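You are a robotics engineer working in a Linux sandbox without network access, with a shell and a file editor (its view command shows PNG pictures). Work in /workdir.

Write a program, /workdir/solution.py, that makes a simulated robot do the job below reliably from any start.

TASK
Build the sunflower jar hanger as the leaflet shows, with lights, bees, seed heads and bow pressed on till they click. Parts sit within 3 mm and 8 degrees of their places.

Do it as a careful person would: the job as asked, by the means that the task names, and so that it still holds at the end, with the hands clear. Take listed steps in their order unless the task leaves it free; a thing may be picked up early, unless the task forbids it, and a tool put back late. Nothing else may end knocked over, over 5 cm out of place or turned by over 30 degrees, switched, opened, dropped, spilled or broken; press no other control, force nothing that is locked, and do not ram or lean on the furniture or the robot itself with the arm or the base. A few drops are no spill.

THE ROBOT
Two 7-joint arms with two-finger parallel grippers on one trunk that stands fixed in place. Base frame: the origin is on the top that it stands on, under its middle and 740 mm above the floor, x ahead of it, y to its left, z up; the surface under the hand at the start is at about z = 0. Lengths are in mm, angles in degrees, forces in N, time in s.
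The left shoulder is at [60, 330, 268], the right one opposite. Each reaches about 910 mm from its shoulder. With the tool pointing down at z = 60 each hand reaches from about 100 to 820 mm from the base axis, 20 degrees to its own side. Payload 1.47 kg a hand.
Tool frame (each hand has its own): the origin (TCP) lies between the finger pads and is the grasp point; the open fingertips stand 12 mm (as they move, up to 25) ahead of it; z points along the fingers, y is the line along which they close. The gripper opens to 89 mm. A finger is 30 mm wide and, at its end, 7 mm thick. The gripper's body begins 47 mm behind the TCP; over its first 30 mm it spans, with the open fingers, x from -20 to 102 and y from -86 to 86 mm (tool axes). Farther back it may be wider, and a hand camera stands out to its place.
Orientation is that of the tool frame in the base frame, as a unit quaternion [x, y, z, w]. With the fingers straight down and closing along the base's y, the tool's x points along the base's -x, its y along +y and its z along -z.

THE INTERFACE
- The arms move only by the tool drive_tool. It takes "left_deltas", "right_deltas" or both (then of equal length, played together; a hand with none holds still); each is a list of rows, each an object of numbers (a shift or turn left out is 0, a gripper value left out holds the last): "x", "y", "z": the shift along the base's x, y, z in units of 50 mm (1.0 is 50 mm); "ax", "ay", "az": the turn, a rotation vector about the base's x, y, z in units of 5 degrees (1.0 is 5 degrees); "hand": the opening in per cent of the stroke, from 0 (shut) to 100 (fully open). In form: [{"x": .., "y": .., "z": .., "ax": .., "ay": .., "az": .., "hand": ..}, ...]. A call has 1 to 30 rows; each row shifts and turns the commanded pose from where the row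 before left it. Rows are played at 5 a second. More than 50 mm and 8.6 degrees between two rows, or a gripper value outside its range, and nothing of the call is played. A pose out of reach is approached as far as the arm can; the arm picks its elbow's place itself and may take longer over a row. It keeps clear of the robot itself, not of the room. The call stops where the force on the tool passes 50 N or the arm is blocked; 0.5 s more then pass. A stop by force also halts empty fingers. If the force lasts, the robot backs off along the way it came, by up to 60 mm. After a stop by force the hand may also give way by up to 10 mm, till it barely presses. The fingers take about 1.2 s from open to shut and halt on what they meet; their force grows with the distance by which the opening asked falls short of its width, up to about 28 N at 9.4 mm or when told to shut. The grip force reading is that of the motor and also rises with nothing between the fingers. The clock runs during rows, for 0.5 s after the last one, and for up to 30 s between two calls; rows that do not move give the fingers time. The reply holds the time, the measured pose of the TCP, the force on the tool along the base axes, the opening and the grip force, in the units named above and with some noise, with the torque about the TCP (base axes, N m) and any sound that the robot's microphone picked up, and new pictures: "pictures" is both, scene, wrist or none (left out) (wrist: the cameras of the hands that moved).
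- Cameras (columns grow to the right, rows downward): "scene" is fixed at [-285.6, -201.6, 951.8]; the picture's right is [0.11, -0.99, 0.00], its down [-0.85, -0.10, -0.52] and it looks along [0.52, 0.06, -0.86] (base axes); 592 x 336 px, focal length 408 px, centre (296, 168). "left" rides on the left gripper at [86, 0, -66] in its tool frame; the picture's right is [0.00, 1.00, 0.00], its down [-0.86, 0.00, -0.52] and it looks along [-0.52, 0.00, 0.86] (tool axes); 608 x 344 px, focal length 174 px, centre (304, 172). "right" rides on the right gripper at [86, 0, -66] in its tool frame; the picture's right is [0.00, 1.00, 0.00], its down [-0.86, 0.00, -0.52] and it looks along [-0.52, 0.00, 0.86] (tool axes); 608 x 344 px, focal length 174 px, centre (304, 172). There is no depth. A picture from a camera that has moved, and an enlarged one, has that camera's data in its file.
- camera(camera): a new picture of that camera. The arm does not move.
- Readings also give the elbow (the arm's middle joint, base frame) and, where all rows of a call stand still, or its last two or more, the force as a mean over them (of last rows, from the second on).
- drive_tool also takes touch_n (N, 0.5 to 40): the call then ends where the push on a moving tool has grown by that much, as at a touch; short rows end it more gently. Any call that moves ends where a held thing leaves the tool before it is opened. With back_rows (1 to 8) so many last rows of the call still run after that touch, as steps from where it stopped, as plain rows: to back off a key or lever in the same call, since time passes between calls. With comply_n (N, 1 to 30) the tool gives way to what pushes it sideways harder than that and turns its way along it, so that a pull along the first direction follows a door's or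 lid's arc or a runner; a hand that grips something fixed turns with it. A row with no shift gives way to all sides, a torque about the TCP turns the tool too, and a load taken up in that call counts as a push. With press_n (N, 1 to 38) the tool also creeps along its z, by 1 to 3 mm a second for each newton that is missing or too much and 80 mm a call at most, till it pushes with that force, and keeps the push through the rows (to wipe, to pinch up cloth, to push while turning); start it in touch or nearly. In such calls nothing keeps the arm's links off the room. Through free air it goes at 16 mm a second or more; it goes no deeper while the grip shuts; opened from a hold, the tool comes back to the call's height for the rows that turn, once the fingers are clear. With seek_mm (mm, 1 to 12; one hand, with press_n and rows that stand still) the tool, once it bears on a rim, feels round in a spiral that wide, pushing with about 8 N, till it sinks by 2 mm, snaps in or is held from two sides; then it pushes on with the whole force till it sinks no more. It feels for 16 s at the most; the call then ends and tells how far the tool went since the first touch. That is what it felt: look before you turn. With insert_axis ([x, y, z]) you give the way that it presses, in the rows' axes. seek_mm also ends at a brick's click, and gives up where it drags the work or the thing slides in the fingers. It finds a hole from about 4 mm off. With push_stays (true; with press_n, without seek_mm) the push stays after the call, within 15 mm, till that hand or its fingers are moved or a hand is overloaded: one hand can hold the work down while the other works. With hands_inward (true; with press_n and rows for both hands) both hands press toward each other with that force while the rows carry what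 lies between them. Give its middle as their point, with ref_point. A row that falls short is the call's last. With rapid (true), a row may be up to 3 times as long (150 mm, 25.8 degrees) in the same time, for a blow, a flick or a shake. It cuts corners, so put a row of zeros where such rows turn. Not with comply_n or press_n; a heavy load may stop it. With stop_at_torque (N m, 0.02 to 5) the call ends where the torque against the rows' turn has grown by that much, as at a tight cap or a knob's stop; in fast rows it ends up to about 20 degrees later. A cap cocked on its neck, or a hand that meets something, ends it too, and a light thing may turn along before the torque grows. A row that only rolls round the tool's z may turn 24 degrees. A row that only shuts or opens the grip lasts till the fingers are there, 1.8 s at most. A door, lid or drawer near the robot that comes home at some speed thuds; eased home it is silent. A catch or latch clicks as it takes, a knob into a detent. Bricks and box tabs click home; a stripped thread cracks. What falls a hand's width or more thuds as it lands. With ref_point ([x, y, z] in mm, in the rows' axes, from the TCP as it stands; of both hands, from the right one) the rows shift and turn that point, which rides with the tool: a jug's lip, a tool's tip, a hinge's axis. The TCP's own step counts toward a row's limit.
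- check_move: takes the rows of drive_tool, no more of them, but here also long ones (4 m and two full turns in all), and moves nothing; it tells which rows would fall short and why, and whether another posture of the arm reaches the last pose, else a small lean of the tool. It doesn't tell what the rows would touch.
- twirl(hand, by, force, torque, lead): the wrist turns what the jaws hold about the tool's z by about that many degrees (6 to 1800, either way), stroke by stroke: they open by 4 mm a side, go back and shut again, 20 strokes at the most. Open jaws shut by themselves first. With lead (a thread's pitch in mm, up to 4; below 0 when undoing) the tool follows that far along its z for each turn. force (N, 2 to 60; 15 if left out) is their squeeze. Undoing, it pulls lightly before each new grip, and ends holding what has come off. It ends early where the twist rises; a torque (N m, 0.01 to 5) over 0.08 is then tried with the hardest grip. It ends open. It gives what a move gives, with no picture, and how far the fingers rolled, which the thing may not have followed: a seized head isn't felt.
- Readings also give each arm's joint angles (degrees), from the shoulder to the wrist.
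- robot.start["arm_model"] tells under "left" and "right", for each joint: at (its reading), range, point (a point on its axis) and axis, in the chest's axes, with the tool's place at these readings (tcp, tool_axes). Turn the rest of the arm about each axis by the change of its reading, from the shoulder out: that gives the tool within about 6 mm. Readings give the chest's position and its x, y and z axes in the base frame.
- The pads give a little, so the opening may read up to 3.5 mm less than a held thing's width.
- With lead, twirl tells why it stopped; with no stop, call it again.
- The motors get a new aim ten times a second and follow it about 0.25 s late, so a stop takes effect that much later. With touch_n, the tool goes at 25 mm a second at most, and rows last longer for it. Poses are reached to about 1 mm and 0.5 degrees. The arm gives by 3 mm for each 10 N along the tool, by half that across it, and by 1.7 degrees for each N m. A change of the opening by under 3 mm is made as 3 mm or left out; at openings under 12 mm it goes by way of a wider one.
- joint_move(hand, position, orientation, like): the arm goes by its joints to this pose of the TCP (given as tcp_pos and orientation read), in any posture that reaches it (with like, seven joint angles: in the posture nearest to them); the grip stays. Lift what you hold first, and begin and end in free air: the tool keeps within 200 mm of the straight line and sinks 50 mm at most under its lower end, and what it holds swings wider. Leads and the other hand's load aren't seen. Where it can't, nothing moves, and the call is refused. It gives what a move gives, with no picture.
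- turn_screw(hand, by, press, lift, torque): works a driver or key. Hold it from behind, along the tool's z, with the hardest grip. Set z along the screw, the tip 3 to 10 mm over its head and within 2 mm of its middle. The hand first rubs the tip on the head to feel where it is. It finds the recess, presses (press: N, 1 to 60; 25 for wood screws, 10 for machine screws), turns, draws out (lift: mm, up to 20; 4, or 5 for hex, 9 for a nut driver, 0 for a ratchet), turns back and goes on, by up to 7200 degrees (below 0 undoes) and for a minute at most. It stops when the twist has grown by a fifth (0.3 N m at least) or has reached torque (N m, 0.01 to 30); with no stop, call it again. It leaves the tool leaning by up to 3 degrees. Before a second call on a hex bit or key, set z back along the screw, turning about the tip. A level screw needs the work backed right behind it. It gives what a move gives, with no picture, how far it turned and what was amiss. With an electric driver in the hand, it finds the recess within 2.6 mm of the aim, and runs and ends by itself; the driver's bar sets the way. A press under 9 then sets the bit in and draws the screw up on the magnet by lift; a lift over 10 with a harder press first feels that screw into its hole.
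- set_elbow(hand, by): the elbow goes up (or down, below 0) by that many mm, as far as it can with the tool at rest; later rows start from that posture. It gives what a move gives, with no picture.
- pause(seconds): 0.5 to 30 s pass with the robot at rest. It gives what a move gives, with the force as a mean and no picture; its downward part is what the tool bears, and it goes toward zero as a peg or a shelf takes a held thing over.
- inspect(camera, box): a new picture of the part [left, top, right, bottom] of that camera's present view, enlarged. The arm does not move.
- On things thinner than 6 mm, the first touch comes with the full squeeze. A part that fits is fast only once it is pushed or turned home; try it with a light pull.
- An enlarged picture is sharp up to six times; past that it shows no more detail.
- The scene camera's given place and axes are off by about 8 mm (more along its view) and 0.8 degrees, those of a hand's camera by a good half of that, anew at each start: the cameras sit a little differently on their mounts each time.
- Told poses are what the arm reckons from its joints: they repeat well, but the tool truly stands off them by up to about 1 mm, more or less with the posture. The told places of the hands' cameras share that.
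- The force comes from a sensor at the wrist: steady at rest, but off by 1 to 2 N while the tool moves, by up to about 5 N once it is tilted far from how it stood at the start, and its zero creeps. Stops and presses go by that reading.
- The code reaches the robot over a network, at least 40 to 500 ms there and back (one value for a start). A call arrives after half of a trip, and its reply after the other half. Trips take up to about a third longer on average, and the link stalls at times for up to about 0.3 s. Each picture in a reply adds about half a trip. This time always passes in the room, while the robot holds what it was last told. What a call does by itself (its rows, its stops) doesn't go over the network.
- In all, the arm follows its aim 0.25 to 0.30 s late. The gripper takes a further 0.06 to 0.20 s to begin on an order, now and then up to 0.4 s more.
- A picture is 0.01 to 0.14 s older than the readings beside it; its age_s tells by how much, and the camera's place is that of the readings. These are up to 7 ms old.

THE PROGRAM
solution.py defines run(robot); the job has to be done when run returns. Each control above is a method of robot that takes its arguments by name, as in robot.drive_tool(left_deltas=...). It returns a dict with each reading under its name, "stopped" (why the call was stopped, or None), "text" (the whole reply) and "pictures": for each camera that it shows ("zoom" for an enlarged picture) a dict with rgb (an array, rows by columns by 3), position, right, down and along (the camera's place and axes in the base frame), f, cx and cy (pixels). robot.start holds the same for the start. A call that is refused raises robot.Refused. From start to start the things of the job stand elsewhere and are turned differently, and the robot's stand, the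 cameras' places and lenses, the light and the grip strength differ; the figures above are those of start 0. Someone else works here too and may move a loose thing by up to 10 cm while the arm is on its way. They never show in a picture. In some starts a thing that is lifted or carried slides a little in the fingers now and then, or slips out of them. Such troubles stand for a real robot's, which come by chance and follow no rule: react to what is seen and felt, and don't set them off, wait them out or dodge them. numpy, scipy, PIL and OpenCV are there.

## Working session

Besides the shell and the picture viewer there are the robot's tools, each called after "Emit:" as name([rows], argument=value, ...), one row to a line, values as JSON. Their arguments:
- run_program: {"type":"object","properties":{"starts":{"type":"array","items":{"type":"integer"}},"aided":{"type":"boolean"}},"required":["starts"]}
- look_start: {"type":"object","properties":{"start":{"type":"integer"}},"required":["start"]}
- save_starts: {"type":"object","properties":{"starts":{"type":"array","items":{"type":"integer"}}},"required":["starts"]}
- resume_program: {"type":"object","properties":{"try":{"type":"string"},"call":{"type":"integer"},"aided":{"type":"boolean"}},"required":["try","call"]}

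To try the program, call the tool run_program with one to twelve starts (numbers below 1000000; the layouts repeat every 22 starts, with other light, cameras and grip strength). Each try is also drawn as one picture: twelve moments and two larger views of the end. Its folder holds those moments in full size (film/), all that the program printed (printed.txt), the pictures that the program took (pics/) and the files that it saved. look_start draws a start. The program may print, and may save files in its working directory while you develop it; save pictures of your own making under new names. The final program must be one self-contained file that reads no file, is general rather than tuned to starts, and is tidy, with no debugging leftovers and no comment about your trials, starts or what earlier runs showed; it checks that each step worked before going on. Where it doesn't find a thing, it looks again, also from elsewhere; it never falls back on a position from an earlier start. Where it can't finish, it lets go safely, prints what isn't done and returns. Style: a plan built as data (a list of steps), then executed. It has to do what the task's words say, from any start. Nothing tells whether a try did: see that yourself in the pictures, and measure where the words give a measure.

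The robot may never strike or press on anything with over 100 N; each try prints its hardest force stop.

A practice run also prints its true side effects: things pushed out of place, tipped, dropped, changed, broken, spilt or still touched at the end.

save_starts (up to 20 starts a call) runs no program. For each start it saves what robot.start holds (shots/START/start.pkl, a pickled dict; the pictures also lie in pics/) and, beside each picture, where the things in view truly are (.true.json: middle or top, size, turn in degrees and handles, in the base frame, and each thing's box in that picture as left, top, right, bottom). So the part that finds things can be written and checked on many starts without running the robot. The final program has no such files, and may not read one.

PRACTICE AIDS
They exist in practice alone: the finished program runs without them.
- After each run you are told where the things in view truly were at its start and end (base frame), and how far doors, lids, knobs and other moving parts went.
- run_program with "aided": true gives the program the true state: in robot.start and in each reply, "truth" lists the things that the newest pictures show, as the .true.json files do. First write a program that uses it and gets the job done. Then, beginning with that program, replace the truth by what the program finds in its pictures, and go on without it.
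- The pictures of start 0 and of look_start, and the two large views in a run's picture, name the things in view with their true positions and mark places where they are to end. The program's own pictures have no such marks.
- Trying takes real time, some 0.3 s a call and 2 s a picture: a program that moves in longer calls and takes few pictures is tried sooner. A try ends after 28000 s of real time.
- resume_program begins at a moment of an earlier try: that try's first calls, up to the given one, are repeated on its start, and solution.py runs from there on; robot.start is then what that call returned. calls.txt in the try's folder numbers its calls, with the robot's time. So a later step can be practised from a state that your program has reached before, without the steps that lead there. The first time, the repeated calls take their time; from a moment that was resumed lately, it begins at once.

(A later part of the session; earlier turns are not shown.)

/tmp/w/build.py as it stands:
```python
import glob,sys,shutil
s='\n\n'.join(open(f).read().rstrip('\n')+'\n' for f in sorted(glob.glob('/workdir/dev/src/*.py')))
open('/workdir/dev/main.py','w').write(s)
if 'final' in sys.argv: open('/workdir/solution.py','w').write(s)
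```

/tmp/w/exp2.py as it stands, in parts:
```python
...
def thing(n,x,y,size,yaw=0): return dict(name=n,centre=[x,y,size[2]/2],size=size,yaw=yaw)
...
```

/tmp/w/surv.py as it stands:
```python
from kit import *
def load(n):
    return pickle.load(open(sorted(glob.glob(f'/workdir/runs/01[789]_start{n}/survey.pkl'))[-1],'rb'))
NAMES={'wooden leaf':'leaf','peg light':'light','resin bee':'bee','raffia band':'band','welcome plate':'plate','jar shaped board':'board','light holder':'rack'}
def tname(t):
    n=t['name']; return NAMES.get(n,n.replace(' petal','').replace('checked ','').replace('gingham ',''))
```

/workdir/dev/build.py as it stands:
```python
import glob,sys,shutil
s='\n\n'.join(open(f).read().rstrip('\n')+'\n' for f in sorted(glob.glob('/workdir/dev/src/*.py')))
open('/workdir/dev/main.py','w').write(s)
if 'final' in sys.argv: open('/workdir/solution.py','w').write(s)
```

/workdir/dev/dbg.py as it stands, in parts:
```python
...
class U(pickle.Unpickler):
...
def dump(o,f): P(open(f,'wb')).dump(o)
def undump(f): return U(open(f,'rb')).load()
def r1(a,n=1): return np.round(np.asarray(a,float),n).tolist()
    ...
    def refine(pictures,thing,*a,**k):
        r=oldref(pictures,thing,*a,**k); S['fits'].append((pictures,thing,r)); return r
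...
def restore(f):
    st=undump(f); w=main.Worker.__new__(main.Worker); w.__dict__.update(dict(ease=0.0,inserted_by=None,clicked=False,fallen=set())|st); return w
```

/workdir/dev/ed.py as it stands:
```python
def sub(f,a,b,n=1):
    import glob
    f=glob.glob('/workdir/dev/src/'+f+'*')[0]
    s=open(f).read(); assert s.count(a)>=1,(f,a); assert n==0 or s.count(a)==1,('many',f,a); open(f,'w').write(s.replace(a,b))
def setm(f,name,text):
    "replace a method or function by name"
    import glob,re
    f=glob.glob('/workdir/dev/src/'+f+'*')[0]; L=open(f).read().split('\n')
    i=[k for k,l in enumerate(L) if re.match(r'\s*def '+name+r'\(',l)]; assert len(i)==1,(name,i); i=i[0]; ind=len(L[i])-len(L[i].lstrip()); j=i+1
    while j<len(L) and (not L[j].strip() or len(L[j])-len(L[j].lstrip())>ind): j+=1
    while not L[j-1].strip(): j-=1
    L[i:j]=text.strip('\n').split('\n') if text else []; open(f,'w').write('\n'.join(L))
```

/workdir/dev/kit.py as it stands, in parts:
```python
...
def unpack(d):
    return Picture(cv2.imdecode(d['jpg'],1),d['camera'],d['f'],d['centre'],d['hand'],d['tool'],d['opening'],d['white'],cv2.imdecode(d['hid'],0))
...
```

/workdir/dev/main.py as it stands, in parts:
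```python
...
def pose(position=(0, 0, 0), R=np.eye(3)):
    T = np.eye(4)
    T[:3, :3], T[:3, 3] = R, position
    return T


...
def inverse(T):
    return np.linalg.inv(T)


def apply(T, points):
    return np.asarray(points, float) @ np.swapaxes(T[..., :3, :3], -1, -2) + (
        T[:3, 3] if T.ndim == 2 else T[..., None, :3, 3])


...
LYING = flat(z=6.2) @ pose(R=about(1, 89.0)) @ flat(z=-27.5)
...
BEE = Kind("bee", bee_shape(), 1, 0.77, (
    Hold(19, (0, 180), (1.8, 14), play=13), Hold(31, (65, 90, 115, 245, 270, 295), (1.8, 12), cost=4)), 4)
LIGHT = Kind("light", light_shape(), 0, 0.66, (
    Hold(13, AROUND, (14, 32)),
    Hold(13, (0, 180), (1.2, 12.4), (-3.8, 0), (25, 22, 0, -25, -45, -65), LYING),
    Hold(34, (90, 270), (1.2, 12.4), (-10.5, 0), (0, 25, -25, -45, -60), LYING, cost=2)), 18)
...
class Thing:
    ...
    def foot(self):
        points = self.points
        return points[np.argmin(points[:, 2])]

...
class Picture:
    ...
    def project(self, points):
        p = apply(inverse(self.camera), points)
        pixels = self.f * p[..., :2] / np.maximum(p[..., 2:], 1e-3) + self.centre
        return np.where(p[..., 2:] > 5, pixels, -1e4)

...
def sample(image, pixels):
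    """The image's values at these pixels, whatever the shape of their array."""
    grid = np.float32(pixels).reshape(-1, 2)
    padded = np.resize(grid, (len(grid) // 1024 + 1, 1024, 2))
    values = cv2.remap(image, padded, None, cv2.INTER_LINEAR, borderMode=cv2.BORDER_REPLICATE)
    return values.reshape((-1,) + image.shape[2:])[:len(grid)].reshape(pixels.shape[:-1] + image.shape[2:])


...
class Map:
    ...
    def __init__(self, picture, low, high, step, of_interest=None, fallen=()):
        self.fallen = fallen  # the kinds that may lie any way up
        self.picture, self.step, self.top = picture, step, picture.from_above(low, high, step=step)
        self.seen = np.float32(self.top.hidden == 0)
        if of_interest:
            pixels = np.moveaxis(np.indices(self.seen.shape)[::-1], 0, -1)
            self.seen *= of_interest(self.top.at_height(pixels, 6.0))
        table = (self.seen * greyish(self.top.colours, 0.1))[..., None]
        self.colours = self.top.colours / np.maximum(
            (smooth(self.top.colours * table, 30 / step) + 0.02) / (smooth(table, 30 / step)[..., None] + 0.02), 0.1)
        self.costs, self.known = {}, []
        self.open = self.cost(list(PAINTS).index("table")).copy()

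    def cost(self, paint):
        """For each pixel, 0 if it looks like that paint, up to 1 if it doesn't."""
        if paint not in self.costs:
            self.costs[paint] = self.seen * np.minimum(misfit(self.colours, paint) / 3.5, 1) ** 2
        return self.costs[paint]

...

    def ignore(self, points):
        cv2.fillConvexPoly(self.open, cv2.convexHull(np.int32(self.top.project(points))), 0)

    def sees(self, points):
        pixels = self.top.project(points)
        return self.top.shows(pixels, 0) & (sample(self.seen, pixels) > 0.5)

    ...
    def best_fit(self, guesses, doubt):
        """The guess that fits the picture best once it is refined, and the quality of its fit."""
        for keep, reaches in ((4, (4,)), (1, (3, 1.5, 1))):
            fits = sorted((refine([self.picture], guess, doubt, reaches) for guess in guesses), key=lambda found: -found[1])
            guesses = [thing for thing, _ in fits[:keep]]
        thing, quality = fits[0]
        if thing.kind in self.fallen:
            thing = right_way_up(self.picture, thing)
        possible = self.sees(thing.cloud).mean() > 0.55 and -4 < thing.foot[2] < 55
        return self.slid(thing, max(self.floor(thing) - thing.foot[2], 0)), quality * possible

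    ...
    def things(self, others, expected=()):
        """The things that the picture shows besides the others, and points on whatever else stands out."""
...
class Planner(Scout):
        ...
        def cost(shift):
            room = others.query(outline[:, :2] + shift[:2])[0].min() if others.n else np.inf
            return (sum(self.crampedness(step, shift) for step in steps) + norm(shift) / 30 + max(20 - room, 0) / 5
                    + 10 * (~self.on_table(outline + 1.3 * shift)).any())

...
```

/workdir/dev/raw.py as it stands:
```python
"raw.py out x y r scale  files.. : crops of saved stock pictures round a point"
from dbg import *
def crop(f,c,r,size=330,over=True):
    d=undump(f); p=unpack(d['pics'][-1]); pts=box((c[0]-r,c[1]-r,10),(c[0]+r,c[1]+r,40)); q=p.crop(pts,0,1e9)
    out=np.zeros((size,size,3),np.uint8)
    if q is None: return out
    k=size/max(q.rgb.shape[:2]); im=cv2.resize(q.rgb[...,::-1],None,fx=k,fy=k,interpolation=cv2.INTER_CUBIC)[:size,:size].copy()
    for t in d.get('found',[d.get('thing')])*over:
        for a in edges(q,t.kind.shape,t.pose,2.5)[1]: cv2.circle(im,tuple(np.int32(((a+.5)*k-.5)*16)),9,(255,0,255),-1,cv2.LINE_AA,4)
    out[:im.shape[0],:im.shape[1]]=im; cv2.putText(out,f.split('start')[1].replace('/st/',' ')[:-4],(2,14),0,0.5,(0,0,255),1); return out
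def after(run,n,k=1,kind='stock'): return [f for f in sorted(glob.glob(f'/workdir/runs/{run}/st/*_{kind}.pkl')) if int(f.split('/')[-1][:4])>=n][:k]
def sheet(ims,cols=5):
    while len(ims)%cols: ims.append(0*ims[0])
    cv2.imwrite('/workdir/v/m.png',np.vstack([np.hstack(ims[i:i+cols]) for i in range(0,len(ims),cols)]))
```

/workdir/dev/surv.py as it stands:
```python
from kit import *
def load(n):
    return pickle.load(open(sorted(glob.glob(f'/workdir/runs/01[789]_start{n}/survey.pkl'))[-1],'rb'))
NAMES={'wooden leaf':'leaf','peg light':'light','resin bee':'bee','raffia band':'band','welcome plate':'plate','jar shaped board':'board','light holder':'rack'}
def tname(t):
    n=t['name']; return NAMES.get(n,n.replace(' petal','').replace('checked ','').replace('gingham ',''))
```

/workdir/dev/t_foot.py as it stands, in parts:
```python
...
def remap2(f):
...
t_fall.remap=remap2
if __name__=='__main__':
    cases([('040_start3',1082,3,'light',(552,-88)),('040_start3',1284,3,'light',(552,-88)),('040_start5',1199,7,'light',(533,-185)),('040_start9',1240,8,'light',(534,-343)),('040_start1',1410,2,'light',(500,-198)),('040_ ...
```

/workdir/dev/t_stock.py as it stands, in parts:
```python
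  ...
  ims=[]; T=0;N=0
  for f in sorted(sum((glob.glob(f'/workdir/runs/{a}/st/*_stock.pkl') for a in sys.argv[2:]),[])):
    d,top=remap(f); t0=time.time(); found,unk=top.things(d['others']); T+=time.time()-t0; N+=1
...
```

Emit:
run_program(starts=[9,13], aided=true)

```text
start 9: the program ran to its end; ended at 1152 s after 739 calls; force stops 0; side effects: none; picture: runs/045_start9/film.png
truly, at the start (base frame, mm): jar shaped board middle [384.0, -215.0, 27.0], turned -81.0 degrees; wooden leaf middle [167.0, -199.0, 5.0], turned 89.0 degrees; wooden leaf middle [298.0, -611.0, 5.0], turned 147.0 degrees; wooden leaf middle [518.0, -537.0, 5.0], turned -19.0 degrees; large orange petal ring middle [251.0, -755.0, 6.0], turned 25.0 degrees; large yellow petal ring middle [222.0, -482.0, 6.0], turned -67.0 degrees; small orange petal ring middle [623.0, -672.0, 6.0], turned 179.0 degrees; small yellow petal ring middle [602.0, -492.0, 6.0], turned -175.0 degrees; raffia band middle [289.0, 21.0, 6.0], turned -97.0 degrees; welcome plate middle [299.0, 93.0, 5.0], turned 5.0 degrees; peg light middle [182.0, 102.0, 6.0], turned -137.0 degrees; peg light middle [229.0, 139.0, 6.0], turned -145.0 degrees; peg light middle [287.0, 323.0, 6.0], turned -134.0 degrees; peg light middle [218.0, -102.0, 6.0], turned 135.0 degrees; peg light middle [419.0, 31.0, 6.0], turned 40.0 degrees; resin bee middle [552.0, 88.0, 7.0], turned 60.0 degrees
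truly, at the end (base frame, mm): jar shaped board middle [383.0, -213.0, 27.0], turned -80.0 degrees; wooden leaf middle [167.0, -199.0, 5.0], turned 89.0 degrees; wooden leaf middle [298.0, -611.0, 5.0], turned 147.0 degrees; wooden leaf middle [518.0, -537.0, 5.0], turned -19.0 degrees; large orange petal ring middle [251.0, -755.0, 6.0], turned 25.0 degrees; large yellow petal ring middle [222.0, -482.0, 6.0], turned -67.0 degrees; small orange petal ring middle [623.0, -672.0, 6.0], turned 179.0 degrees; small yellow petal ring middle [602.0, -492.0, 6.0], turned -175.0 degrees; raffia band middle [289.0, 21.0, 6.0], turned -97.0 degrees; welcome plate middle [299.0, 93.0, 5.0], turned 5.0 degrees; peg light middle [182.0, 102.0, 6.0], turned -137.0 degrees; peg light middle [486.0, -343.0, 21.0], turned -157.0 degrees; peg light middle [296.0, -213.0, 21.0], turned -91.0 degrees; peg light middle [480.0, -243.0, 21.0], turned 117.0 degrees; peg light middle [531.0, -49.0, 6.0], turned -4.0 degrees; resin bee middle [552.0, 88.0, 7.0], turned 60.0 degrees
Not done: light 1, light 5

start 13: the program ran to its end; ended at 878 s after 617 calls; force stops 0; side effects: none; picture: runs/045_start13/film.png
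truly, at the start (base frame, mm): jar shaped board middle [343.0, -191.0, 27.0], turned -90.0 degrees; wooden leaf middle [142.0, -260.0, 5.0], turned 113.0 degrees; wooden leaf middle [272.0, -426.0, 5.0], turned -173.0 degrees; wooden leaf middle [437.0, -417.0, 5.0], turned 67.0 degrees; large orange petal ring middle [138.0, -534.0, 6.0], turned -134.0 degrees; large yellow petal ring middle [270.0, -603.0, 6.0], turned -103.0 degrees; small orange petal ring middle [598.0, -495.0, 6.0], turned -16.0 degrees; small yellow petal ring middle [394.0, -508.0, 6.0], turned -96.0 degrees; raffia band middle [306.0, 28.0, 6.0], turned -95.0 degrees; welcome plate middle [449.0, 321.0, 5.0], turned 49.0 degrees; peg light middle [423.0, 17.0, 6.0], turned 173.0 degrees; peg light middle [490.0, -48.0, 6.0], turned -91.0 degrees; peg light middle [550.0, 187.0, 6.0], turned 97.0 degrees; peg light middle [618.0, 86.0, 6.0], turned 34.0 degrees; peg light middle [203.0, -56.0, 6.0], turned -127.0 degrees; resin bee middle [316.0, 322.0, 7.0], turned -52.0 degrees
truly, at the end (base frame, mm): jar shaped board middle [343.0, -191.0, 27.0], turned -90.0 degrees; wooden leaf middle [142.0, -260.0, 5.0], turned 113.0 degrees; wooden leaf middle [272.0, -426.0, 5.0], turned -173.0 degrees; wooden leaf middle [437.0, -417.0, 5.0], turned 67.0 degrees; large orange petal ring middle [138.0, -534.0, 6.0], turned -134.0 degrees; large yellow petal ring middle [270.0, -603.0, 6.0], turned -103.0 degrees; small orange petal ring middle [598.0, -495.0, 6.0], turned -16.0 degrees; small yellow petal ring middle [394.0, -508.0, 6.0], turned -96.0 degrees; raffia band middle [306.0, 28.0, 6.0], turned -95.0 degrees; welcome plate middle [449.0, 321.0, 5.0], turned 49.0 degrees; peg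 light middle [427.0, -144.0, 21.0], turned 77.0 degrees; peg light middle [255.0, -272.0, 21.0], turned 106.0 degrees; peg light middle [618.0, 86.0, 6.0], turned 34.0 degrees; peg light middle [531.0, -103.0, 6.0], turned -2.0 degrees; resin bee middle [316.0, 322.0, 7.0], turned -52.0 degrees; resin bee middle [473.0, 10.0, 7.0], turned -162.0 degrees
Not done: light 3, light 4
```

```bash
cd /workdir; for r in 045_start9 045_start13; do echo == $r; grep -E "plan light . cpu[0-9]+ light|SWEEP|TROUBLE|PRESS|PRINT|END" runs/$r/trace.txt | cut -c1-175; done
```

```text
== 045_start9
[136 138s] PRINT GAVE UP the fingers didn't close on the light
[136 138s] TROUBLE Trouble the fingers didn't close on the light
[171 198s] PRINT STAGED [182.0, -319.0, 0.0] 1034
[228 255s]   SWEEP light@[143.5, -322.0, 6.5] y-85.2 l89.0 ('right', [149.8, -283.3, 24.8], 'z', [-0.73, 0.24, -0.64], [23.3, -86.9, 0.0]) ease 1.3 cpu18
[255 318s]  plan light 2 cpu2 light@[140.7, -384.4, 6.5] y-91.1 l89.0 right c13.3 tilt58 open 22 ease 1.0 slant -> [196.0, -82.0]
[278 367s]  plan light 2 cpu0 light@[195.5, -82.0, 17.1] y180.0 l0.0 right c1.4 tilt0 open 25 ease 0.0  
[310 407s]   PRESS light 2 right clicks 1 maxF 16
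[342 451s] PRINT STAGED [511.0, -49.0, 0.0] 1537
[357 456s]  plan light 3 cpu1 light@[281.5, 159.2, 6.5] y99.2 l89.0 right c9.3 tilt25 open 25 ease 0.0  -> [86.0, 163.0]
[380 501s]  plan light 3 cpu0 light@[85.9, 163.0, 17.1] y180.0 l0.0 right c1.0 tilt0 open 25 ease 0.0  
[416 564s]   PRESS light 3 right clicks 1 maxF 26
[459 630s] PRINT STAGED [169.0, 386.0, 0.0] 695
[506 668s]   SWEEP light@[137.9, 370.0, 6.5] y121.0 l89.0 ('left', [121.7, 404.7, 24.8], 'z', [-0.75, -0.15, -0.64], [63.6, -63.6, 0.0]) ease 1.3 cpu11
[527 716s]   SWEEP light@[303.0, 12.2, 25.5] y-164.7 l47.4 ('left', [324.4, 43.1, 37.3], 'z', [-0.0, -0.0, -1.0], [-45.0, -77.9, 0.0]) ease 1.3 cpu92
[550 772s]   SWEEP light@[144.1, 359.1, 6.5] y121.0 l89.0 ('left', [137.3, 397.2, 24.8], 'z', [-0.77, 0.05, -0.64], [45.0, -77.9, 0.0]) ease 1.3 cpu12
[573 828s]   SWEEP light@[148.1, 301.7, 6.5] y139.9 l89.0 ('left', [161.2, 347.0, 24.8], 'z', [-0.64, -0.42, -0.64], [-0.0, -90.0, 0.0]) ease 1.3 cpu22
[595 884s]   SWEEP light@[147.8, 295.3, 6.5] y139.8 l89.0 ('left', [160.9, 340.6, 24.8], 'z', [-0.64, -0.42, -0.64], [-0.0, -90.0, 0.0]) ease 1.3 cpu16
[615 940s]   SWEEP light@[147.8, 285.3, 6.5] y139.0 l89.0 ('right', [168.7, 316.1, 22.7], 'z', [-0.68, 0.18, -0.71], [-23.3, -86.9, 0.0]) ease 1.3 cpu30
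[643 1009s]  plan light 4 cpu1 light@[93.0, 203.1, 6.5] y155.3 l89.0 right c9.2 tilt22 open 25 ease 0.0  -> [196.0, -54.0]
[664 1050s]  plan light 4 cpu1 light@[195.5, -71.5, 6.2] y-90.0 l89.0 left c9.9 tilt25 open 25 ease 0.0  -> [196.0, -82.0]
[692 1098s]  plan light 4 cpu0 light@[195.5, -82.0, 17.1] y-150.0 l0.0 left c1.1 tilt0 open 25 ease 0.0  
[726 1141s]   PRESS light 4 left clicks 1 maxF 20
[735 1152s] PRINT Not done: light 1, light 5
[735 1152s] END real 1401
== 045_start13
[150 164s] PRINT STAGED [507.0, -97.0, 0.0] 1353
[164 169s]  plan light 1 cpu2 light@[546.4, -16.0, 17.1] y0.7 l0.0 right c4.2 tilt8 open 25 ease 0.3  
[171 195s] PRINT light 1: the light isn't where it was
[171 195s] TROUBLE Trouble the light isn't where it was
[186 200s]  plan light 1 cpu1 light@[528.5, -97.9, 6.5] y83.9 l89.0 right c17.5 tilt45 open 41 ease 0.0  -> [286.0, 237.0]
[194 223s] PRINT light 1: there is no room for the fingers round the light
[194 223s] TROUBLE Trouble there is no room for the fingers round the light
[194 223s]  plan light 1 cpu1 light@[545.4, -69.4, 17.1] y2.5 l0.0 right c10.3 tilt58 open 25 ease 0.3  
[200 231s] PRINT light 1: the light isn't where it was
[200 231s] TROUBLE Trouble the light isn't where it was
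[200 231s]  plan light 1 cpu1 light@[529.3, -98.0, 6.5] y89.7 l89.0 right c17.4 tilt60 open 46 ease 0.0  -> [106.0, -125.0]
[223 269s]  plan light 1 cpu1 light@[120.1, -133.2, 6.2] y-30.0 l89.0 left c10.0 tilt25 open 25 ease 0.0  -> [100.0, -137.0]
[251 313s]  plan light 1 cpu0 light@[100.0, -137.2, 17.1] y150.0 l0.0 left c1.2 tilt0 open 25 ease 0.0  
[285 359s]   PRESS light 1 left clicks 1 maxF 28
[331 434s] PRINT STAGED [162.0, -396.0, 0.0] 676
[370 472s]   SWEEP light@[130.7, -375.4, 6.5] y-125.4 l89.0 ('right', [105.2, -419.5, 24.8], 'z', [-0.15, 0.75, -0.64], [63.6, 63.6, 0.0]) ease 1.3 cpu28
[391 525s]   SWEEP light@[134.8, -369.3, 6.5] y-123.4 l89.0 ('right', [114.2, -407.2, 22.7], 'z', [-0.5, 0.5, -0.71], [63.6, 63.6, 0.0]) ease 1.3 cpu29
[413 582s]  plan light 2 cpu0 light@[179.1, -312.2, 6.5] y-50.2 l89.0 right c12.2 tilt65 open 25 ease 0.0  -> [130.0, -139.0]
[437 629s]  plan light 2 cpu0 light@[130.0, -139.1, 17.1] y-120.0 l0.0 left c2.4 tilt0 open 25 ease 0.0  
[476 686s]   PRESS light 2 left clicks 1 maxF 20
[493 705s] PRINT GAVE UP the fingers didn't close on the light
[493 705s] TROUBLE Trouble the fingers didn't close on the light
[504 724s] PRINT GAVE UP the light isn't where it was
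[504 724s] TROUBLE Trouble the light isn't where it was
[531 766s] PRINT STAGED [507.0, -102.0, 0.0] 1190
[545 771s]  plan light 5 cpu1 light@[627.2, 172.8, 6.5] y-176.7 l89.0 left c9.5 tilt25 open 25 ease 0.0  -> [631.0, 190.0]
[569 818s]  plan light 5 cpu0 light@[631.4, 190.4, 17.1] y-90.0 l0.0 left c1.1 tilt0 open 25 ease 0.0  
[606 868s]   PRESS light 5 left clicks 1 maxF 30
[615 878s] PRINT Not done: light 3, light 4
[615 878s] END real 1012
```

```bash
cd /workdir/dev && cat > t_tmp.py <<'E'
from dbg import *
import raw
ims=[]
for run in ('042_start13','043_start3','044_start9','045_start9','045_start13'):
    for f in sorted(glob.glob(f'/workdir/runs/{run}/st/*_stock.pkl')):
        d=undump(f); w=restore(sorted(glob.glob(os.path.dirname(f)+'/*_state.pkl'))[0])
        for t in d['found']:
            r=apply(inverse(w.leaflet),t.middle)
            if (r[0]>-25 and r[0]<40 and abs(r[1])<230 and t.rest is not LYING and t.kind is LIGHT) or (not t.lies_level) or (r[0]>0 and abs(r[1])<214):
                print(f[14:-10],t.kind.name,r1(t.middle,0),'rel',r1(r,0),'lean',r1(np.degrees(np.arccos(t.pose[2,2])),0),'q',r1(refine([unpack(d['pics'][0])],t,[.01]*6,(1,))[1],2))
                ims.append(raw.crop(f,t.middle,40,220))
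raw.sheet(ims[:24],8)
E
sed -i 's/^from dbg import \*/from dbg import *\nOBJ["kother"]=replace(LIGHT,name="other")/' t_tmp.py; python3 t_tmp.py; cd ..; awk -F'[][ ]' '$2+0>=120 && $2+0<=136' runs/045_start9/trace.txt | cut -c1-250; awk -F'[][ ]' '$2+0>=486 && $2+0<=504' runs/045_start13/trace.txt | cut -c1-250
```

```text
042_start13/st/0033 light [547.0, -11.0, 17.0] rel [-1.0, 163.0, 17.0] lean 49.0 q 0.82
042_start13/st/0057 light [545.0, -62.0, 17.0] rel [-0.0, 112.0, 17.0] lean 0.0 q 0.69
042_start13/st/0057 light [416.0, -340.0, 30.0] rel [-112.0, -173.0, 30.0] lean 162.0 q 0.84
042_start13/st/0164 light [412.0, -349.0, 31.0] rel [-116.0, -181.0, 31.0] lean 163.0 q 1.03
044_start9/st/0120 light [559.0, -23.0, 7.0] rel [12.0, 174.0, 7.0] lean 89.0 q 0.75
044_start9/st/0798 light [549.0, -9.0, 7.0] rel [2.0, 188.0, 7.0] lean 89.0 q 0.82
044_start9/st/0826 light [551.0, 5.0, 7.0] rel [3.0, 203.0, 7.0] lean 89.0 q 0.95
044_start9/st/0847 light [547.0, -8.0, 7.0] rel [0.0, 189.0, 7.0] lean 89.0 q 1.13
044_start9/st/0871 light [548.0, -7.0, 7.0] rel [1.0, 191.0, 7.0] lean 89.0 q 1.15
044_start9/st/0898 light [548.0, 6.0, 7.0] rel [0.0, 203.0, 7.0] lean 89.0 q 1.13
044_start9/st/0921 light [551.0, 11.0, 7.0] rel [4.0, 209.0, 7.0] lean 89.0 q 1.07
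044_start9/st/0951 light [551.0, 11.0, 7.0] rel [4.0, 208.0, 7.0] lean 89.0 q 0.95
045_start9/st/0527 light [303.0, 12.0, 25.0] rel [-247.0, 199.0, 25.0] lean 133.0 q 0.79
045_start9/st/0527 light [344.0, 13.0, 26.0] rel [-206.0, 201.0, 26.0] lean 133.0 q 0.81
045_start13/st/0164 light [545.0, -70.0, 17.0] rel [0.0, 105.0, 17.0] lean 0.0 q 0.72
045_start13/st/0164 light [546.0, -16.0, 17.0] rel [-2.0, 159.0, 17.0] lean 0.0 q 0.6
045_start13/st/0186 light [545.0, -63.0, 17.0] rel [-0.0, 112.0, 17.0] lean 0.0 q 0.66
045_start13/st/0194 light [545.0, -69.0, 17.0] rel [0.0, 105.0, 17.0] lean 0.0 q 0.67
045_start13/st/0545 light [547.0, -69.0, 17.0] rel [2.0, 106.0, 17.0] lean 0.0 q 0.73
[124 113s]   stock [102.0, -168.0] 444.0 cpu8 found ['band[288.0, 24.0]', 'large yellow ring[223.0, -479.0]', 'plate[298.0, 96.0]', 'leaf[167.0, -198.0]', 'light[419.0, 33.0]', 'light[217.0, -99.0]'] unk 84 known 20
[124 113s] STEP light 1 real 156
[130 129s]   stock [230.0, 138.0] 61.55 cpu0 found ['light@[229.8, 139.4, 6.5] y121.8 l89.0 T[229.0, 139.0, 6.0] y-145.0 tilt89 z[-2.0, 14.0]'] unk 0 known 20
[136 138s] PRINT GAVE UP the fingers didn't close on the light
[136 138s] TROUBLE Trouble the fingers didn't close on the light
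[487 696s]   stock [550.0, 187.0] 61.55 cpu1 found ['light@[550.9, 186.6, 6.5] y-168.9 l89.0 T[550.0, 187.0, 6.0] y97.0 tilt89 z[-2.0, 14.0]'] unk 0 known 19
[493 705s] PRINT GAVE UP the fingers didn't close on the light
[493 705s] TROUBLE Trouble the fingers didn't close on the light
[494 707s] STEP light 4 real 833
[504 724s]   stock [551.0, 187.0] 61.55 cpu0 found [] unk 0 known 18
[504 724s] PRINT GAVE UP the light isn't where it was
[504 724s] TROUBLE Trouble the light isn't where it was
[504 724s] STEP light 5 real 846
```

View /workdir/v/m.png

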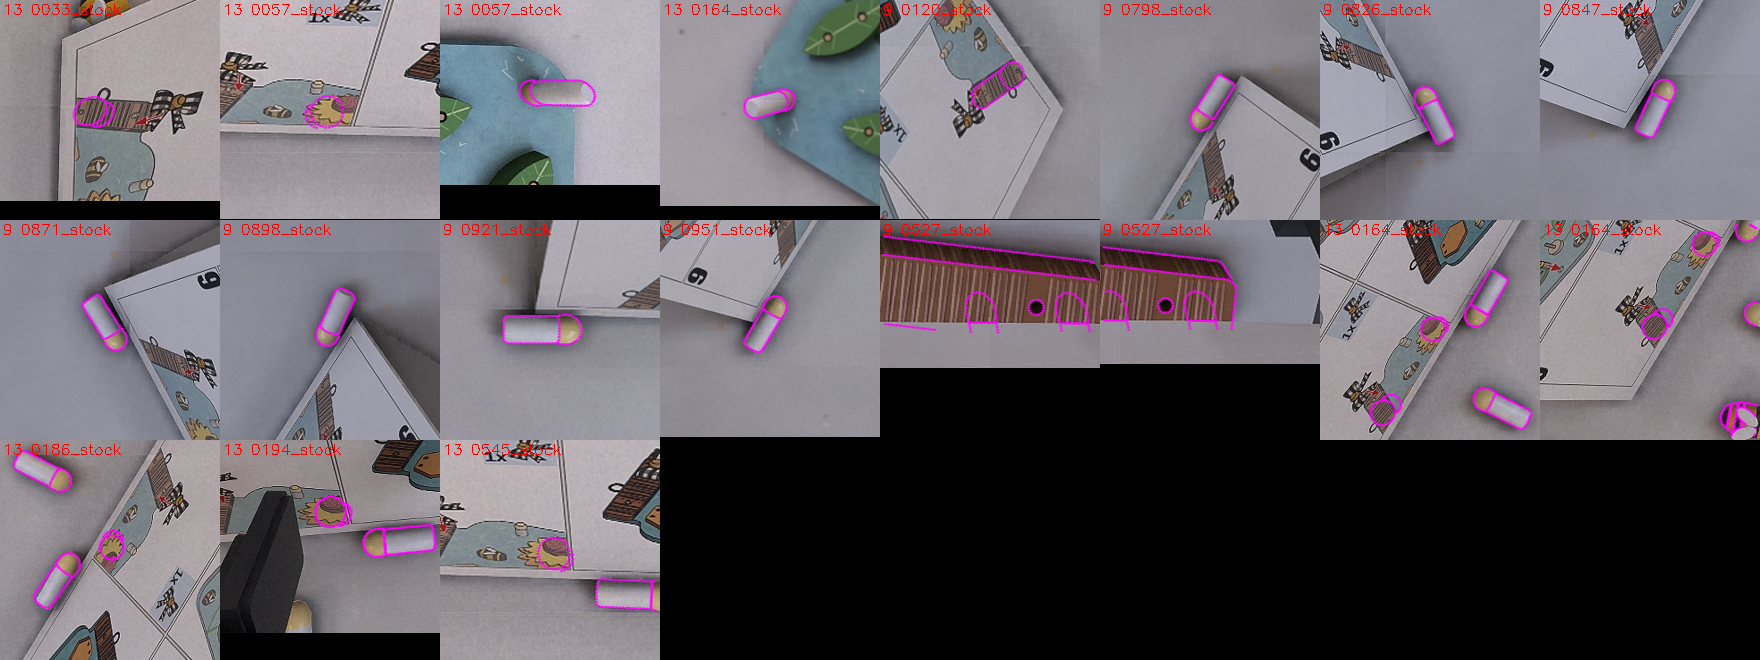

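```bash
cd /workdir/dev && cat > t_inner.py <<'E'
from t_foot import *
OBJ["kother"]=replace(LIGHT,name="other")
rows=[]
def inner(top,t):
    paints=top.paints(t); seen=top.seen>0
    return sum(top.cost(p)[paints==p].sum() for p in np.unique(paints[paints>=0]))/max(((paints>=0)&seen).sum(),1)
if __name__=='__main__':
  for f in sorted(sum((glob.glob(f'/workdir/runs/{a}/st/*_stock.pkl') for a in sys.argv[2:]),[])):
    d=undump(f)
    if not d['found']: continue
    d,top=remap2(f)
    for t in d['found']: rows.append((t.kind.name,inner(top,t),f,t.middle,t.lies_level,t))
  dump(rows,sys.argv[1])
E
export OMP_NUM_THREADS=1; python3 t_inner.py /tmp/i1.pkl '04[2-5]*' 040_start1 040_start21 040_start16 & python3 t_inner.py /tmp/i2.pkl '033*' '035*'; wait
cat > t_tmp.py <<'E'
from t_inner import *
rows=undump('/tmp/i1.pkl')+undump('/tmp/i2.pkl')
for k in sorted({r[0] for r in rows}):
    v=np.array([r[1] for r in rows if r[0]==k]); print(k,len(v),r1(np.percentile(v,[50,90,99,100]),2))
L=sorted([r for r in rows if r[0]=='light'],key=lambda r:-r[1])[:40]
print([round(float(r[1]),2) for r in L])
ims=[raw.crop(r[2],r[3],35,180) for r in L]; raw.sheet(ims,10)
E
python3 t_tmp.py
```

```text
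band 131 [0.06, 0.09, 0.19, 0.37]
bee 421 [0.24, 0.3, 0.36, 0.44]
bow 478 [0.22, 0.25, 0.31, 0.39]
brown seed head 202 [0.13, 0.16, 0.22, 0.26]
large orange ring 194 [0.09, 0.12, 0.27, 0.3]
large yellow ring 354 [0.08, 0.1, 0.14, 0.16]
leaf 263 [0.07, 0.09, 0.11, 0.5]
light 1496 [0.05, 0.09, 0.19, 0.53]
plate 91 [0.12, 0.2, 0.27, 0.29]
rack 398 [0.06, 0.07, 0.1, 0.1]
red seed head 368 [0.11, 0.16, 0.24, 0.24]
small orange ring 96 [0.11, 0.14, 0.18, 0.21]
small yellow ring 388 [0.11, 0.12, 0.25, 0.34]
[0.53, 0.4, 0.3, 0.29, 0.28, 0.26, 0.23, 0.22, 0.2, 0.2, 0.2, 0.19, 0.19, 0.19, 0.19, 0.19, 0.18, 0.18, 0.17, 0.17, 0.17, 0.17, 0.16, 0.16, 0.16, 0.15, 0.15, 0.15, 0.15, 0.15, 0.14, 0.14, 0.14, 0.14, 0.14, 0.14, 0.13, 0.13, 0.13, 0.13]
```

View /workdir/v/m.png

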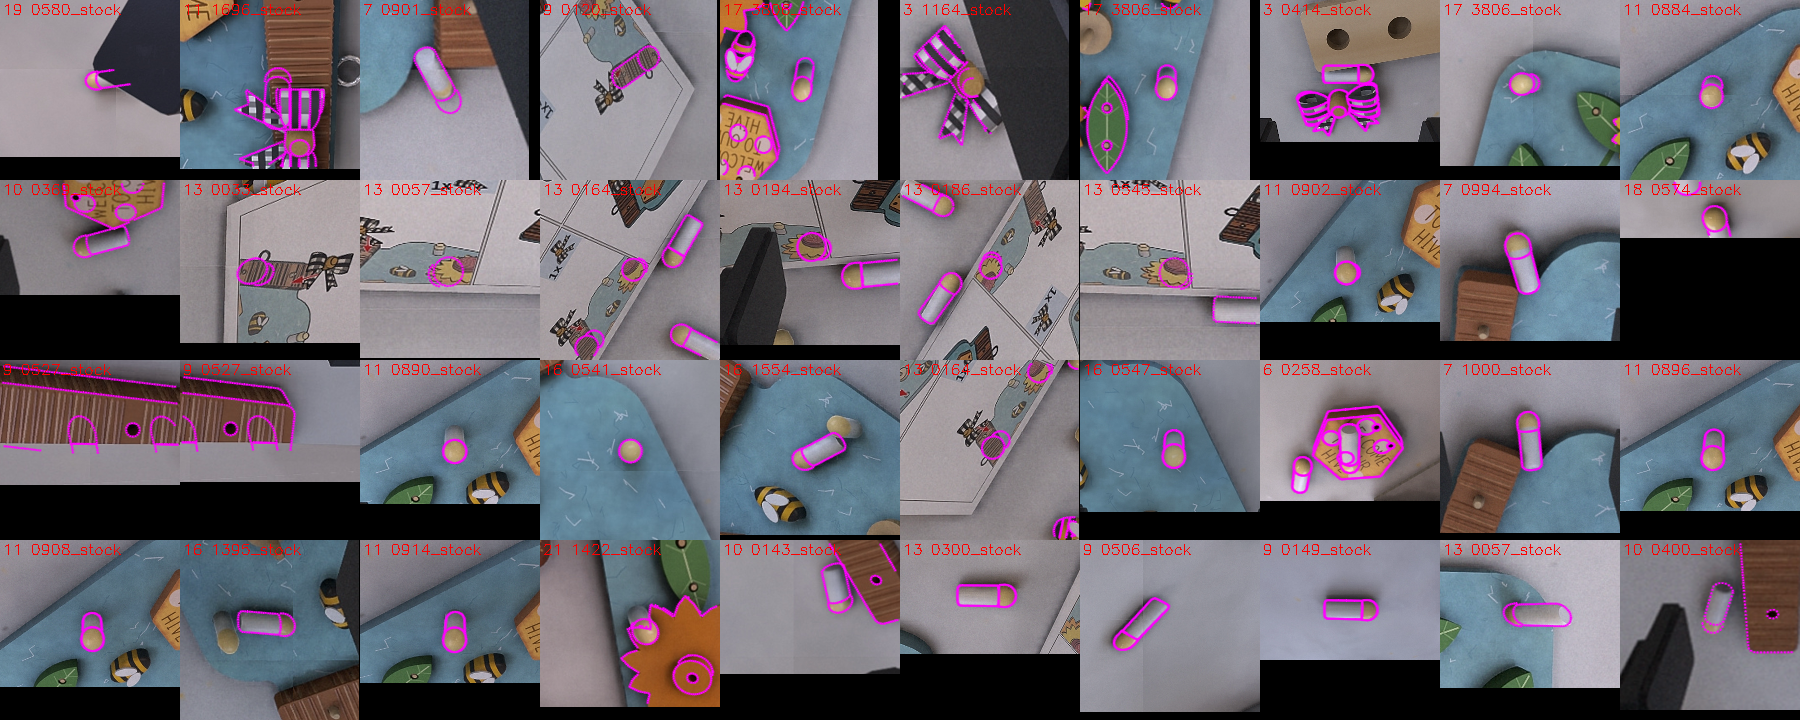

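```bash
cd /workdir/dev && cat > t_tmp.py <<'E'
from ed import *
sub('50','''        self.costs, self.known = {}, []
''','''        self.costs, self.known, self.printed = {}, [], np.zeros_like(self.seen)
''')
setm('50','ignore','''
    def ignore(self, points):
        """Mark the area between these points as printed with drawings."""
        cv2.fillConvexPoly(self.printed, cv2.convexHull(np.int32(self.top.project(points))), 1)
        self.open *= 1 - self.printed
''')
sub('50','''        possible = self.sees(thing.cloud).mean() > 0.55 and -4 < thing.foot[2] < 55
''','''        quality -= 0.3 * sample(self.printed, self.top.project(thing.cloud)).mean()
        possible = self.sees(thing.cloud).mean() > 0.55 and -4 < thing.foot[2] < 55
''')
E
python3 t_tmp.py && python3 build.py; cat > t_strip.py <<'E'
from t_foot import *
OBJ["kother"]=replace(LIGHT,name="other")
N=0
for f in sorted(sum((glob.glob(f'/workdir/runs/{a}/st/*_stock.pkl') for a in sys.argv[2:]),[])):
    w=restore(sorted(glob.glob(os.path.dirname(f)+'/*_state.pkl'))[0]); d,top=remap2(f)
    if (top.printed*top.seen).sum()<300: continue
    keep=np.zeros_like(top.seen); keep=cv2.dilate(top.printed,np.ones((61,61))); top.open*=keep; top.seen*=keep
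    top.fallen=[LIGHT,BEE] if sys.argv[1]=='f' else []; N+=1
    for t in top.things(d['others'])[0]:
        r=apply(inverse(w.leaflet),t.middle)
        if r[0]>-14 and abs(r[1])<214: print(f[14:-10],t.kind.name,r1(r,0),'lean',round(np.degrees(np.arccos(t.pose[2,2]))),'q%.2f'%top.best_fit([t],[.01]*6)[1],flush=True)
print(N)
E
export OMP_NUM_THREADS=1; (timeout 550 python3 t_strip.py f '042*' '045*' > /tmp/s1.txt &  timeout 550 python3 t_strip.py n '035*' 040_start21 040_start16 > /tmp/s2.txt; wait); cat /tmp/s1.txt /tmp/s2.txt; cd ..; sed -n '131,137p' runs/045_start9/calls.txt | cut -c1-260; ls runs/045_start9; grep -n "^13[1-6] " runs/045_start9/log.txt | cut -c1-300
```

```text
042_start13/st/0033 light [-2.0, 165.0, 16.0] lean 43 q0.83
045_start13/st/0194 light [-14.0, 76.0, 7.0] lean 89 q0.91
045_start13/st/0200 light [-14.0, 76.0, 7.0] lean 89 q1.07
045_start13/st/0206 light [-14.0, 76.0, 7.0] lean 89 q1.01
045_start13/st/0520 light [-12.0, 109.0, 7.0] lean 89 q0.77
045_start13/st/0545 light [-12.0, 71.0, 7.0] lean 89 q0.87
28
035_start5/st/1869 light [-2.0, -1.0, 7.0] lean 89 q0.88
243
131 131.3 s drive_tool
132 132.7 s drive_tool
133 134.4 s drive_tool
134 135.8 s drive_tool
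135 137.0 s drive_tool
136 138.4 s drive_tool
137 140.1 s drive_tool
calls.txt
film
film.png
log.txt
ov
pics
printed.txt
solution.py
st
trace.txt
131:131 131.3 drive_tool {'right_deltas': (1, {'hand': 28.121})} [226.0, 144.7, 86.7] q [64.5, 17.5, 6.4, 119.7, -2.7, 43.1, 131.0] F [0.3, 0.0, 0.0] w 24.8  
132:132 132.7 drive_tool {'right_deltas': (4, {'x': -0.004, 'y': 0.012, 'z': -0.38, 'ax': 0.004, 'ay': -0.016, 'az': 0.033})} [225.3, 145.6, 48.3] q [65.1, 22.0, 5.9, 120.9, -4.2, 37.2, 131.9] F [0.1, 0.1, 0.0] w 24.8  
133:133 134.4 drive_tool {'right_deltas': (5, {'x': 0.002, 'y': 0.002, 'z': -0.111, 'ax': -0.009, 'ay': 0.031, 'az': -0.016}), 'touch_n': 4} [225.7, 146.3, 32.6] q [65.1, 24.3, 5.8, 120.3, -4.0, 35.8, 132.1] F [0.2, 0.3, 0.1] w 24.8  
134:134 135.8 drive_tool {'right_deltas': (4, {'x': -0.001, 'y': -0.003, 'z': -0.039, 'ax': 0.02, 'ay': -0.011, 'az': 0.022}), 'touch_n': 4} [225.5, 146.2, 26.2] q [65.0, 24.9, 5.8, 120.9, -4.1, 34.2, 131.7] F [0.2, 0.1, 0.2] w 24.8  
135:135 137.0 drive_tool {'right_deltas': (1, {})} [225.5, 146.2, 26.2] q [65.0, 24.9, 5.8, 120.9, -4.1, 34.2, 131.7] F [0.3, 0.0, 0.1] w 0.0  
136:136 138.4 drive_tool {'right_deltas': (1, {'hand': 28.121})} [225.5, 146.2, 26.2] q [65.0, 24.9, 5.8, 120.9, -4.1, 34.2, 131.7] F [0.2, -0.1, 0.1] w 24.8  
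```

```bash
cd /workdir && grep -h -E "TROUBLE" runs/0{2,3,4}*/trace.txt | sed -E 's/^\[[^]]*\] //' | sort | uniq -c | sort -rn | head -40 | cut -c1-120; grep -E "didn't close" runs/0{2,3,4}*/trace.txt | grep TROUBLE | cut -c1-110; sed -n '488,494p' runs/045_start13/log.txt | cut -c1-260; cat runs/045_start9/printed.txt | head
```

```text
    137 TROUBLE Dropped injected
    123 TROUBLE Trouble the light isn't where it was
     56 TROUBLE Trouble the light can't be set down
     36 TROUBLE Refusal joint_move was refused: it found no way there; nothing moved
     32 TROUBLE Trouble the fingers didn't close on the small yellow ring
     30 TROUBLE Trouble there is no free way for the left arm
     29 TROUBLE Dropped the part slipped out of the fingers
     26 TROUBLE Trouble the board can't be made out
     24 TROUBLE Trouble the light can't be made out in the fingers
     22 TROUBLE Trouble the bee isn't where it was
     16 TROUBLE Trouble the leaf isn't where it was
     15 TROUBLE Trouble the bow can't be brought to its place in this grip
     15 TROUBLE Missing no light can be found that a hand can take
     14 TROUBLE Trouble the right arm was stopped on its way: it fell short
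     14 TROUBLE Trouble the bee can't be made out in the fingers
     13 TROUBLE Trouble there is no free way for the right arm
     13 TROUBLE Trouble the light doesn't sit right
     12 TROUBLE Trouble the fingers can't get down beside the leaf
     12 TROUBLE Missing no bee can be found that a hand can take
     11 TROUBLE Trouble no small orange ring can be found that a hand can take
     11 TROUBLE Trouble no large orange ring can be found that a hand can take
     10 TROUBLE Trouble the fingers didn't close on the bow
     10 TROUBLE Trouble the bee won't go on
     10 TROUBLE Trouble no red seed head can be found that a hand can take
      9 TROUBLE Trouble the light can't be brought to its place in this grip
      8 TROUBLE Trouble the red seed head can't be brought to its place in this grip
      8 TROUBLE Trouble the light or the board has shifted
      8 TROUBLE Trouble the fingers didn't close on the leaf
      7 TROUBLE Trouble there is no room for the fingers round the bee
      7 TROUBLE Trouble the left arm was stopped on its way: it fell short
      7 TROUBLE Trouble the bow isn't where it was
      6 TROUBLE Trouble the left arm was stopped on its way: stopped in row 2 (left hand): the arm was blocked (arm near
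      5 TROUBLE Trouble the small orange ring isn't where it was
      5 TROUBLE Trouble the plate isn't where it was
      5 TROUBLE Trouble the light won't go on
      5 TROUBLE Dropped the light is no longer in the fingers
      4 TROUBLE Trouble there is no room for the fingers round the light
      4 TROUBLE Trouble the fingers didn't close on the bee
      4 TROUBLE Trouble the bee can't be brought to its place in this grip
      4 TROUBLE Trouble the band isn't where it was
runs/020_start16/trace.txt:[153 165s] TROUBLE Trouble the fingers didn't close on the leaf
runs/021_start14/trace.txt:[113 113s] TROUBLE Trouble the fingers didn't close on the leaf
runs/021_start15/trace.txt:[213 260s] TROUBLE Trouble the fingers didn't close on the plate
runs/024_start14/trace.txt:[339 363s] TROUBLE Trouble the fingers didn't close on the bee
runs/025_start14/trace.txt:[154 160s] TROUBLE Trouble the fingers didn't close on the bow
runs/025_start14/trace.txt:[166 175s] TROUBLE Trouble the fingers didn't close on the bow
runs/025_start14/trace.txt:[178 190s] TROUBLE Trouble the fingers didn't close on the bow
runs/025_start14/trace.txt:[190 205s] TROUBLE Trouble the fingers didn't close on the bow
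runs/025_start14/trace.txt:[202 220s] TROUBLE Trouble the fingers didn't close on the bow
runs/025_start14/trace.txt:[214 234s] TROUBLE Trouble the fingers didn't close on the bow
runs/025_start14/trace.txt:[226 250s] TROUBLE Trouble the fingers didn't close on the bow
runs/025_start14/trace.txt:[238 265s] TROUBLE Trouble the fingers didn't close on the bow
runs/025_start14/trace.txt:[250 280s] TROUBLE Trouble the fingers didn't close on the bow
runs/026_start0/trace.txt:[443 524s] TROUBLE Trouble the fingers didn't close on the bee
runs/026_start10/trace.txt:[322 368s] TROUBLE Trouble the fingers didn't close on the bee
runs/026_start6/trace.txt:[568 677s] TROUBLE Trouble the fingers didn't close on the light
runs/031_start13/trace.txt:[117 122s] TROUBLE Trouble the fingers didn't close on the leaf
runs/031_start2/trace.txt:[87 94s] TROUBLE Trouble the fingers didn't close on the leaf
runs/031_start4/trace.txt:[865 1337s] TROUBLE Trouble the fingers didn't close on the large orange ring
runs/032_start17/trace.txt:[285 327s] TROUBLE Trouble the fingers didn't close on the small yellow ring
runs/032_start19/trace.txt:[312 457s] TROUBLE Trouble the fingers didn't close on the small yellow ring
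runs/032_start19/trace.txt:[328 486s] TROUBLE Trouble the fingers didn't close on the bow
runs/032_start19/trace.txt:[344 514s] TROUBLE Trouble the fingers didn't close on the leaf
runs/033_start12/trace.txt:[1054 1338s] TROUBLE Trouble the fingers didn't close on the small yellow ring
runs/033_start12/trace.txt:[1066 1354s] TROUBLE Trouble the fingers didn't close on the small yellow ring
runs/033_start12/trace.txt:[1078 1369s] TROUBLE Trouble the fingers didn't close on the small yellow ring
runs/033_start12/trace.txt:[1090 1384s] TROUBLE Trouble the fingers didn't close on the small yellow ring
runs/033_start12/trace.txt:[1102 1400s] TROUBLE Trouble the fingers didn't close on the small yellow ring
runs/033_start12/trace.txt:[1114 1415s] TROUBLE Trouble the fingers didn't close on the small yellow ring
runs/033_start12/trace.txt:[1126 1430s] TROUBLE Trouble the fingers didn't close on the small yellow ring
runs/033_start12/trace.txt:[1138 1445s] TROUBLE Trouble the fingers didn't close on the small yellow ring
runs/033_start12/trace.txt:[1150 1460s] TROUBLE Trouble the fingers didn't close on the small yellow ring
runs/033_start12/trace.txt:[1162 1476s] TROUBLE Trouble the fingers didn't close on the small yellow ring
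runs/033_start12/trace.txt:[1174 1491s] TROUBLE Trouble the fingers didn't close on the small yellow ring
runs/033_start12/trace.txt:[1245 1576s] TROUBLE Trouble the fingers didn't close on the small yellow ring
runs/033_start12/trace.txt:[1290 1638s] TROUBLE Trouble the fingers didn't close on the small yellow ring
runs/033_start12/trace.txt:[1302 1656s] TROUBLE Trouble the fingers didn't close on the small yellow ring
runs/033_start12/trace.txt:[1324 1690s] TROUBLE Trouble the fingers didn't close on the small yellow ring
runs/033_start12/trace.txt:[1336 1708s] TROUBLE Trouble the fingers didn't close on the small yellow ring
runs/033_start12/trace.txt:[1348 1726s] TROUBLE Trouble the fingers didn't close on the small yellow ring
runs/033_start12/trace.txt:[1360 1746s] TROUBLE Trouble the fingers didn't close on the small yellow ring
runs/033_start17/trace.txt:[3641 3456s] TROUBLE Trouble the fingers didn't close on the small yellow ring
runs/033_start17/trace.txt:[3653 3471s] TROUBLE Trouble the fingers didn't close on the small yellow ring
runs/033_start17/trace.txt:[3665 3486s] TROUBLE Trouble the fingers didn't close on the small yellow ring
runs/033_start17/trace.txt:[3677 3502s] TROUBLE Trouble the fingers didn't close on the small yellow ring
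runs/033_start17/trace.txt:[3689 3517s] TROUBLE Trouble the fingers didn't close on the small yellow ring
runs/033_start17/trace.txt:[3701 3532s] TROUBLE Trouble the fingers didn't close on the small yellow ring
runs/033_start17/trace.txt:[3713 3547s] TROUBLE Trouble the fingers didn't close on the small yellow ring
runs/033_start17/trace.txt:[3725 3563s] TROUBLE Trouble the fingers didn't close on the small yellow ring
runs/033_start17/trace.txt:[3737 3578s] TROUBLE Trouble the fingers didn't close on the small yellow ring
runs/033_start17/trace.txt:[3749 3593s] TROUBLE Trouble the fingers didn't close on the small yellow ring
runs/033_start17/trace.txt:[3761 3609s] TROUBLE Trouble the fingers didn't close on the small yellow ring
runs/033_start17/trace.txt:[3864 3768s] TROUBLE Trouble the fingers didn't close on the small yellow ring
runs/033_start19/trace.txt:[149 217s] TROUBLE Trouble the fingers didn't close on the leaf
runs/040_start13/trace.txt:[113 129s] TROUBLE Trouble the fingers didn't close on the leaf
runs/040_start21/trace.txt:[360 476s] TROUBLE Trouble the fingers didn't close on the leaf
runs/040_start9/trace.txt:[408 491s] TROUBLE Trouble the fingers didn't close on the bee
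runs/045_start13/trace.txt:[493 705s] TROUBLE Trouble the fingers didn't close on the light
runs/045_start9/trace.txt:[136 138s] TROUBLE Trouble the fingers didn't close on the light
486 None camera {'camera': 'left'}  
487 None inspect {'camera': 'left', 'box': [207, 108, 408, 222]}  
488 698.0 drive_tool {'left_deltas': (1, {'hand': 28.121})} [544.1, 185.2, 87.4] q [11.8, 17.7, 5.2, 119.4, -2.6, 42.9, -149.8] F [-0.6, -0.2, 0.0] w 25.2  
489 699.4 drive_tool {'left_deltas': (4, {'x': -0.001, 'y': -0.001, 'z': -0.387, 'ax': -0.025, 'ay': 0.021, 'az': -0.037})} [543.1, 185.3, 48.6] q [11.3, 22.3, 5.4, 120.2, -2.9, 37.9, -150.3] F [-0.8, 0.2, 0.5] w 25.2  
490 701.0 drive_tool {'left_deltas': (5, {'x': 0.006, 'y': -0.001, 'z': -0.113, 'ax': 0.01, 'ay': -0.022, 'az': 0.006}), 'touch_n': 4} [544.8, 184.5, 31.6] q [11.4, 24.5, 5.3, 120.5, -3.4, 35.0, -150.0] F [-0.8, -0.1, 0.4] w 25.2  
491 702.5 drive_tool {'left_deltas': (4, {'x': -0.006, 'y': 0.004, 'z': -0.033, 'ax': 0.014, 'ay': 0.009, 'az': 0.006}), 'touch_n': 4} [543.6, 185.3, 25.8] q [11.6, 25.1, 5.1, 120.5, -3.8, 34.7, -149.4] F [-0.6, -0.1, 0.3] w 25.2  
492 703.8 drive_tool {'left_deltas': (1, {})} [543.6, 185.3, 26.9] q [11.6, 25.0, 5.1, 120.5, -3.8, 34.8, -149.4] F [-0.5, 0.0, 0.2] w 0.0  
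Not done: light 1, light 5
```

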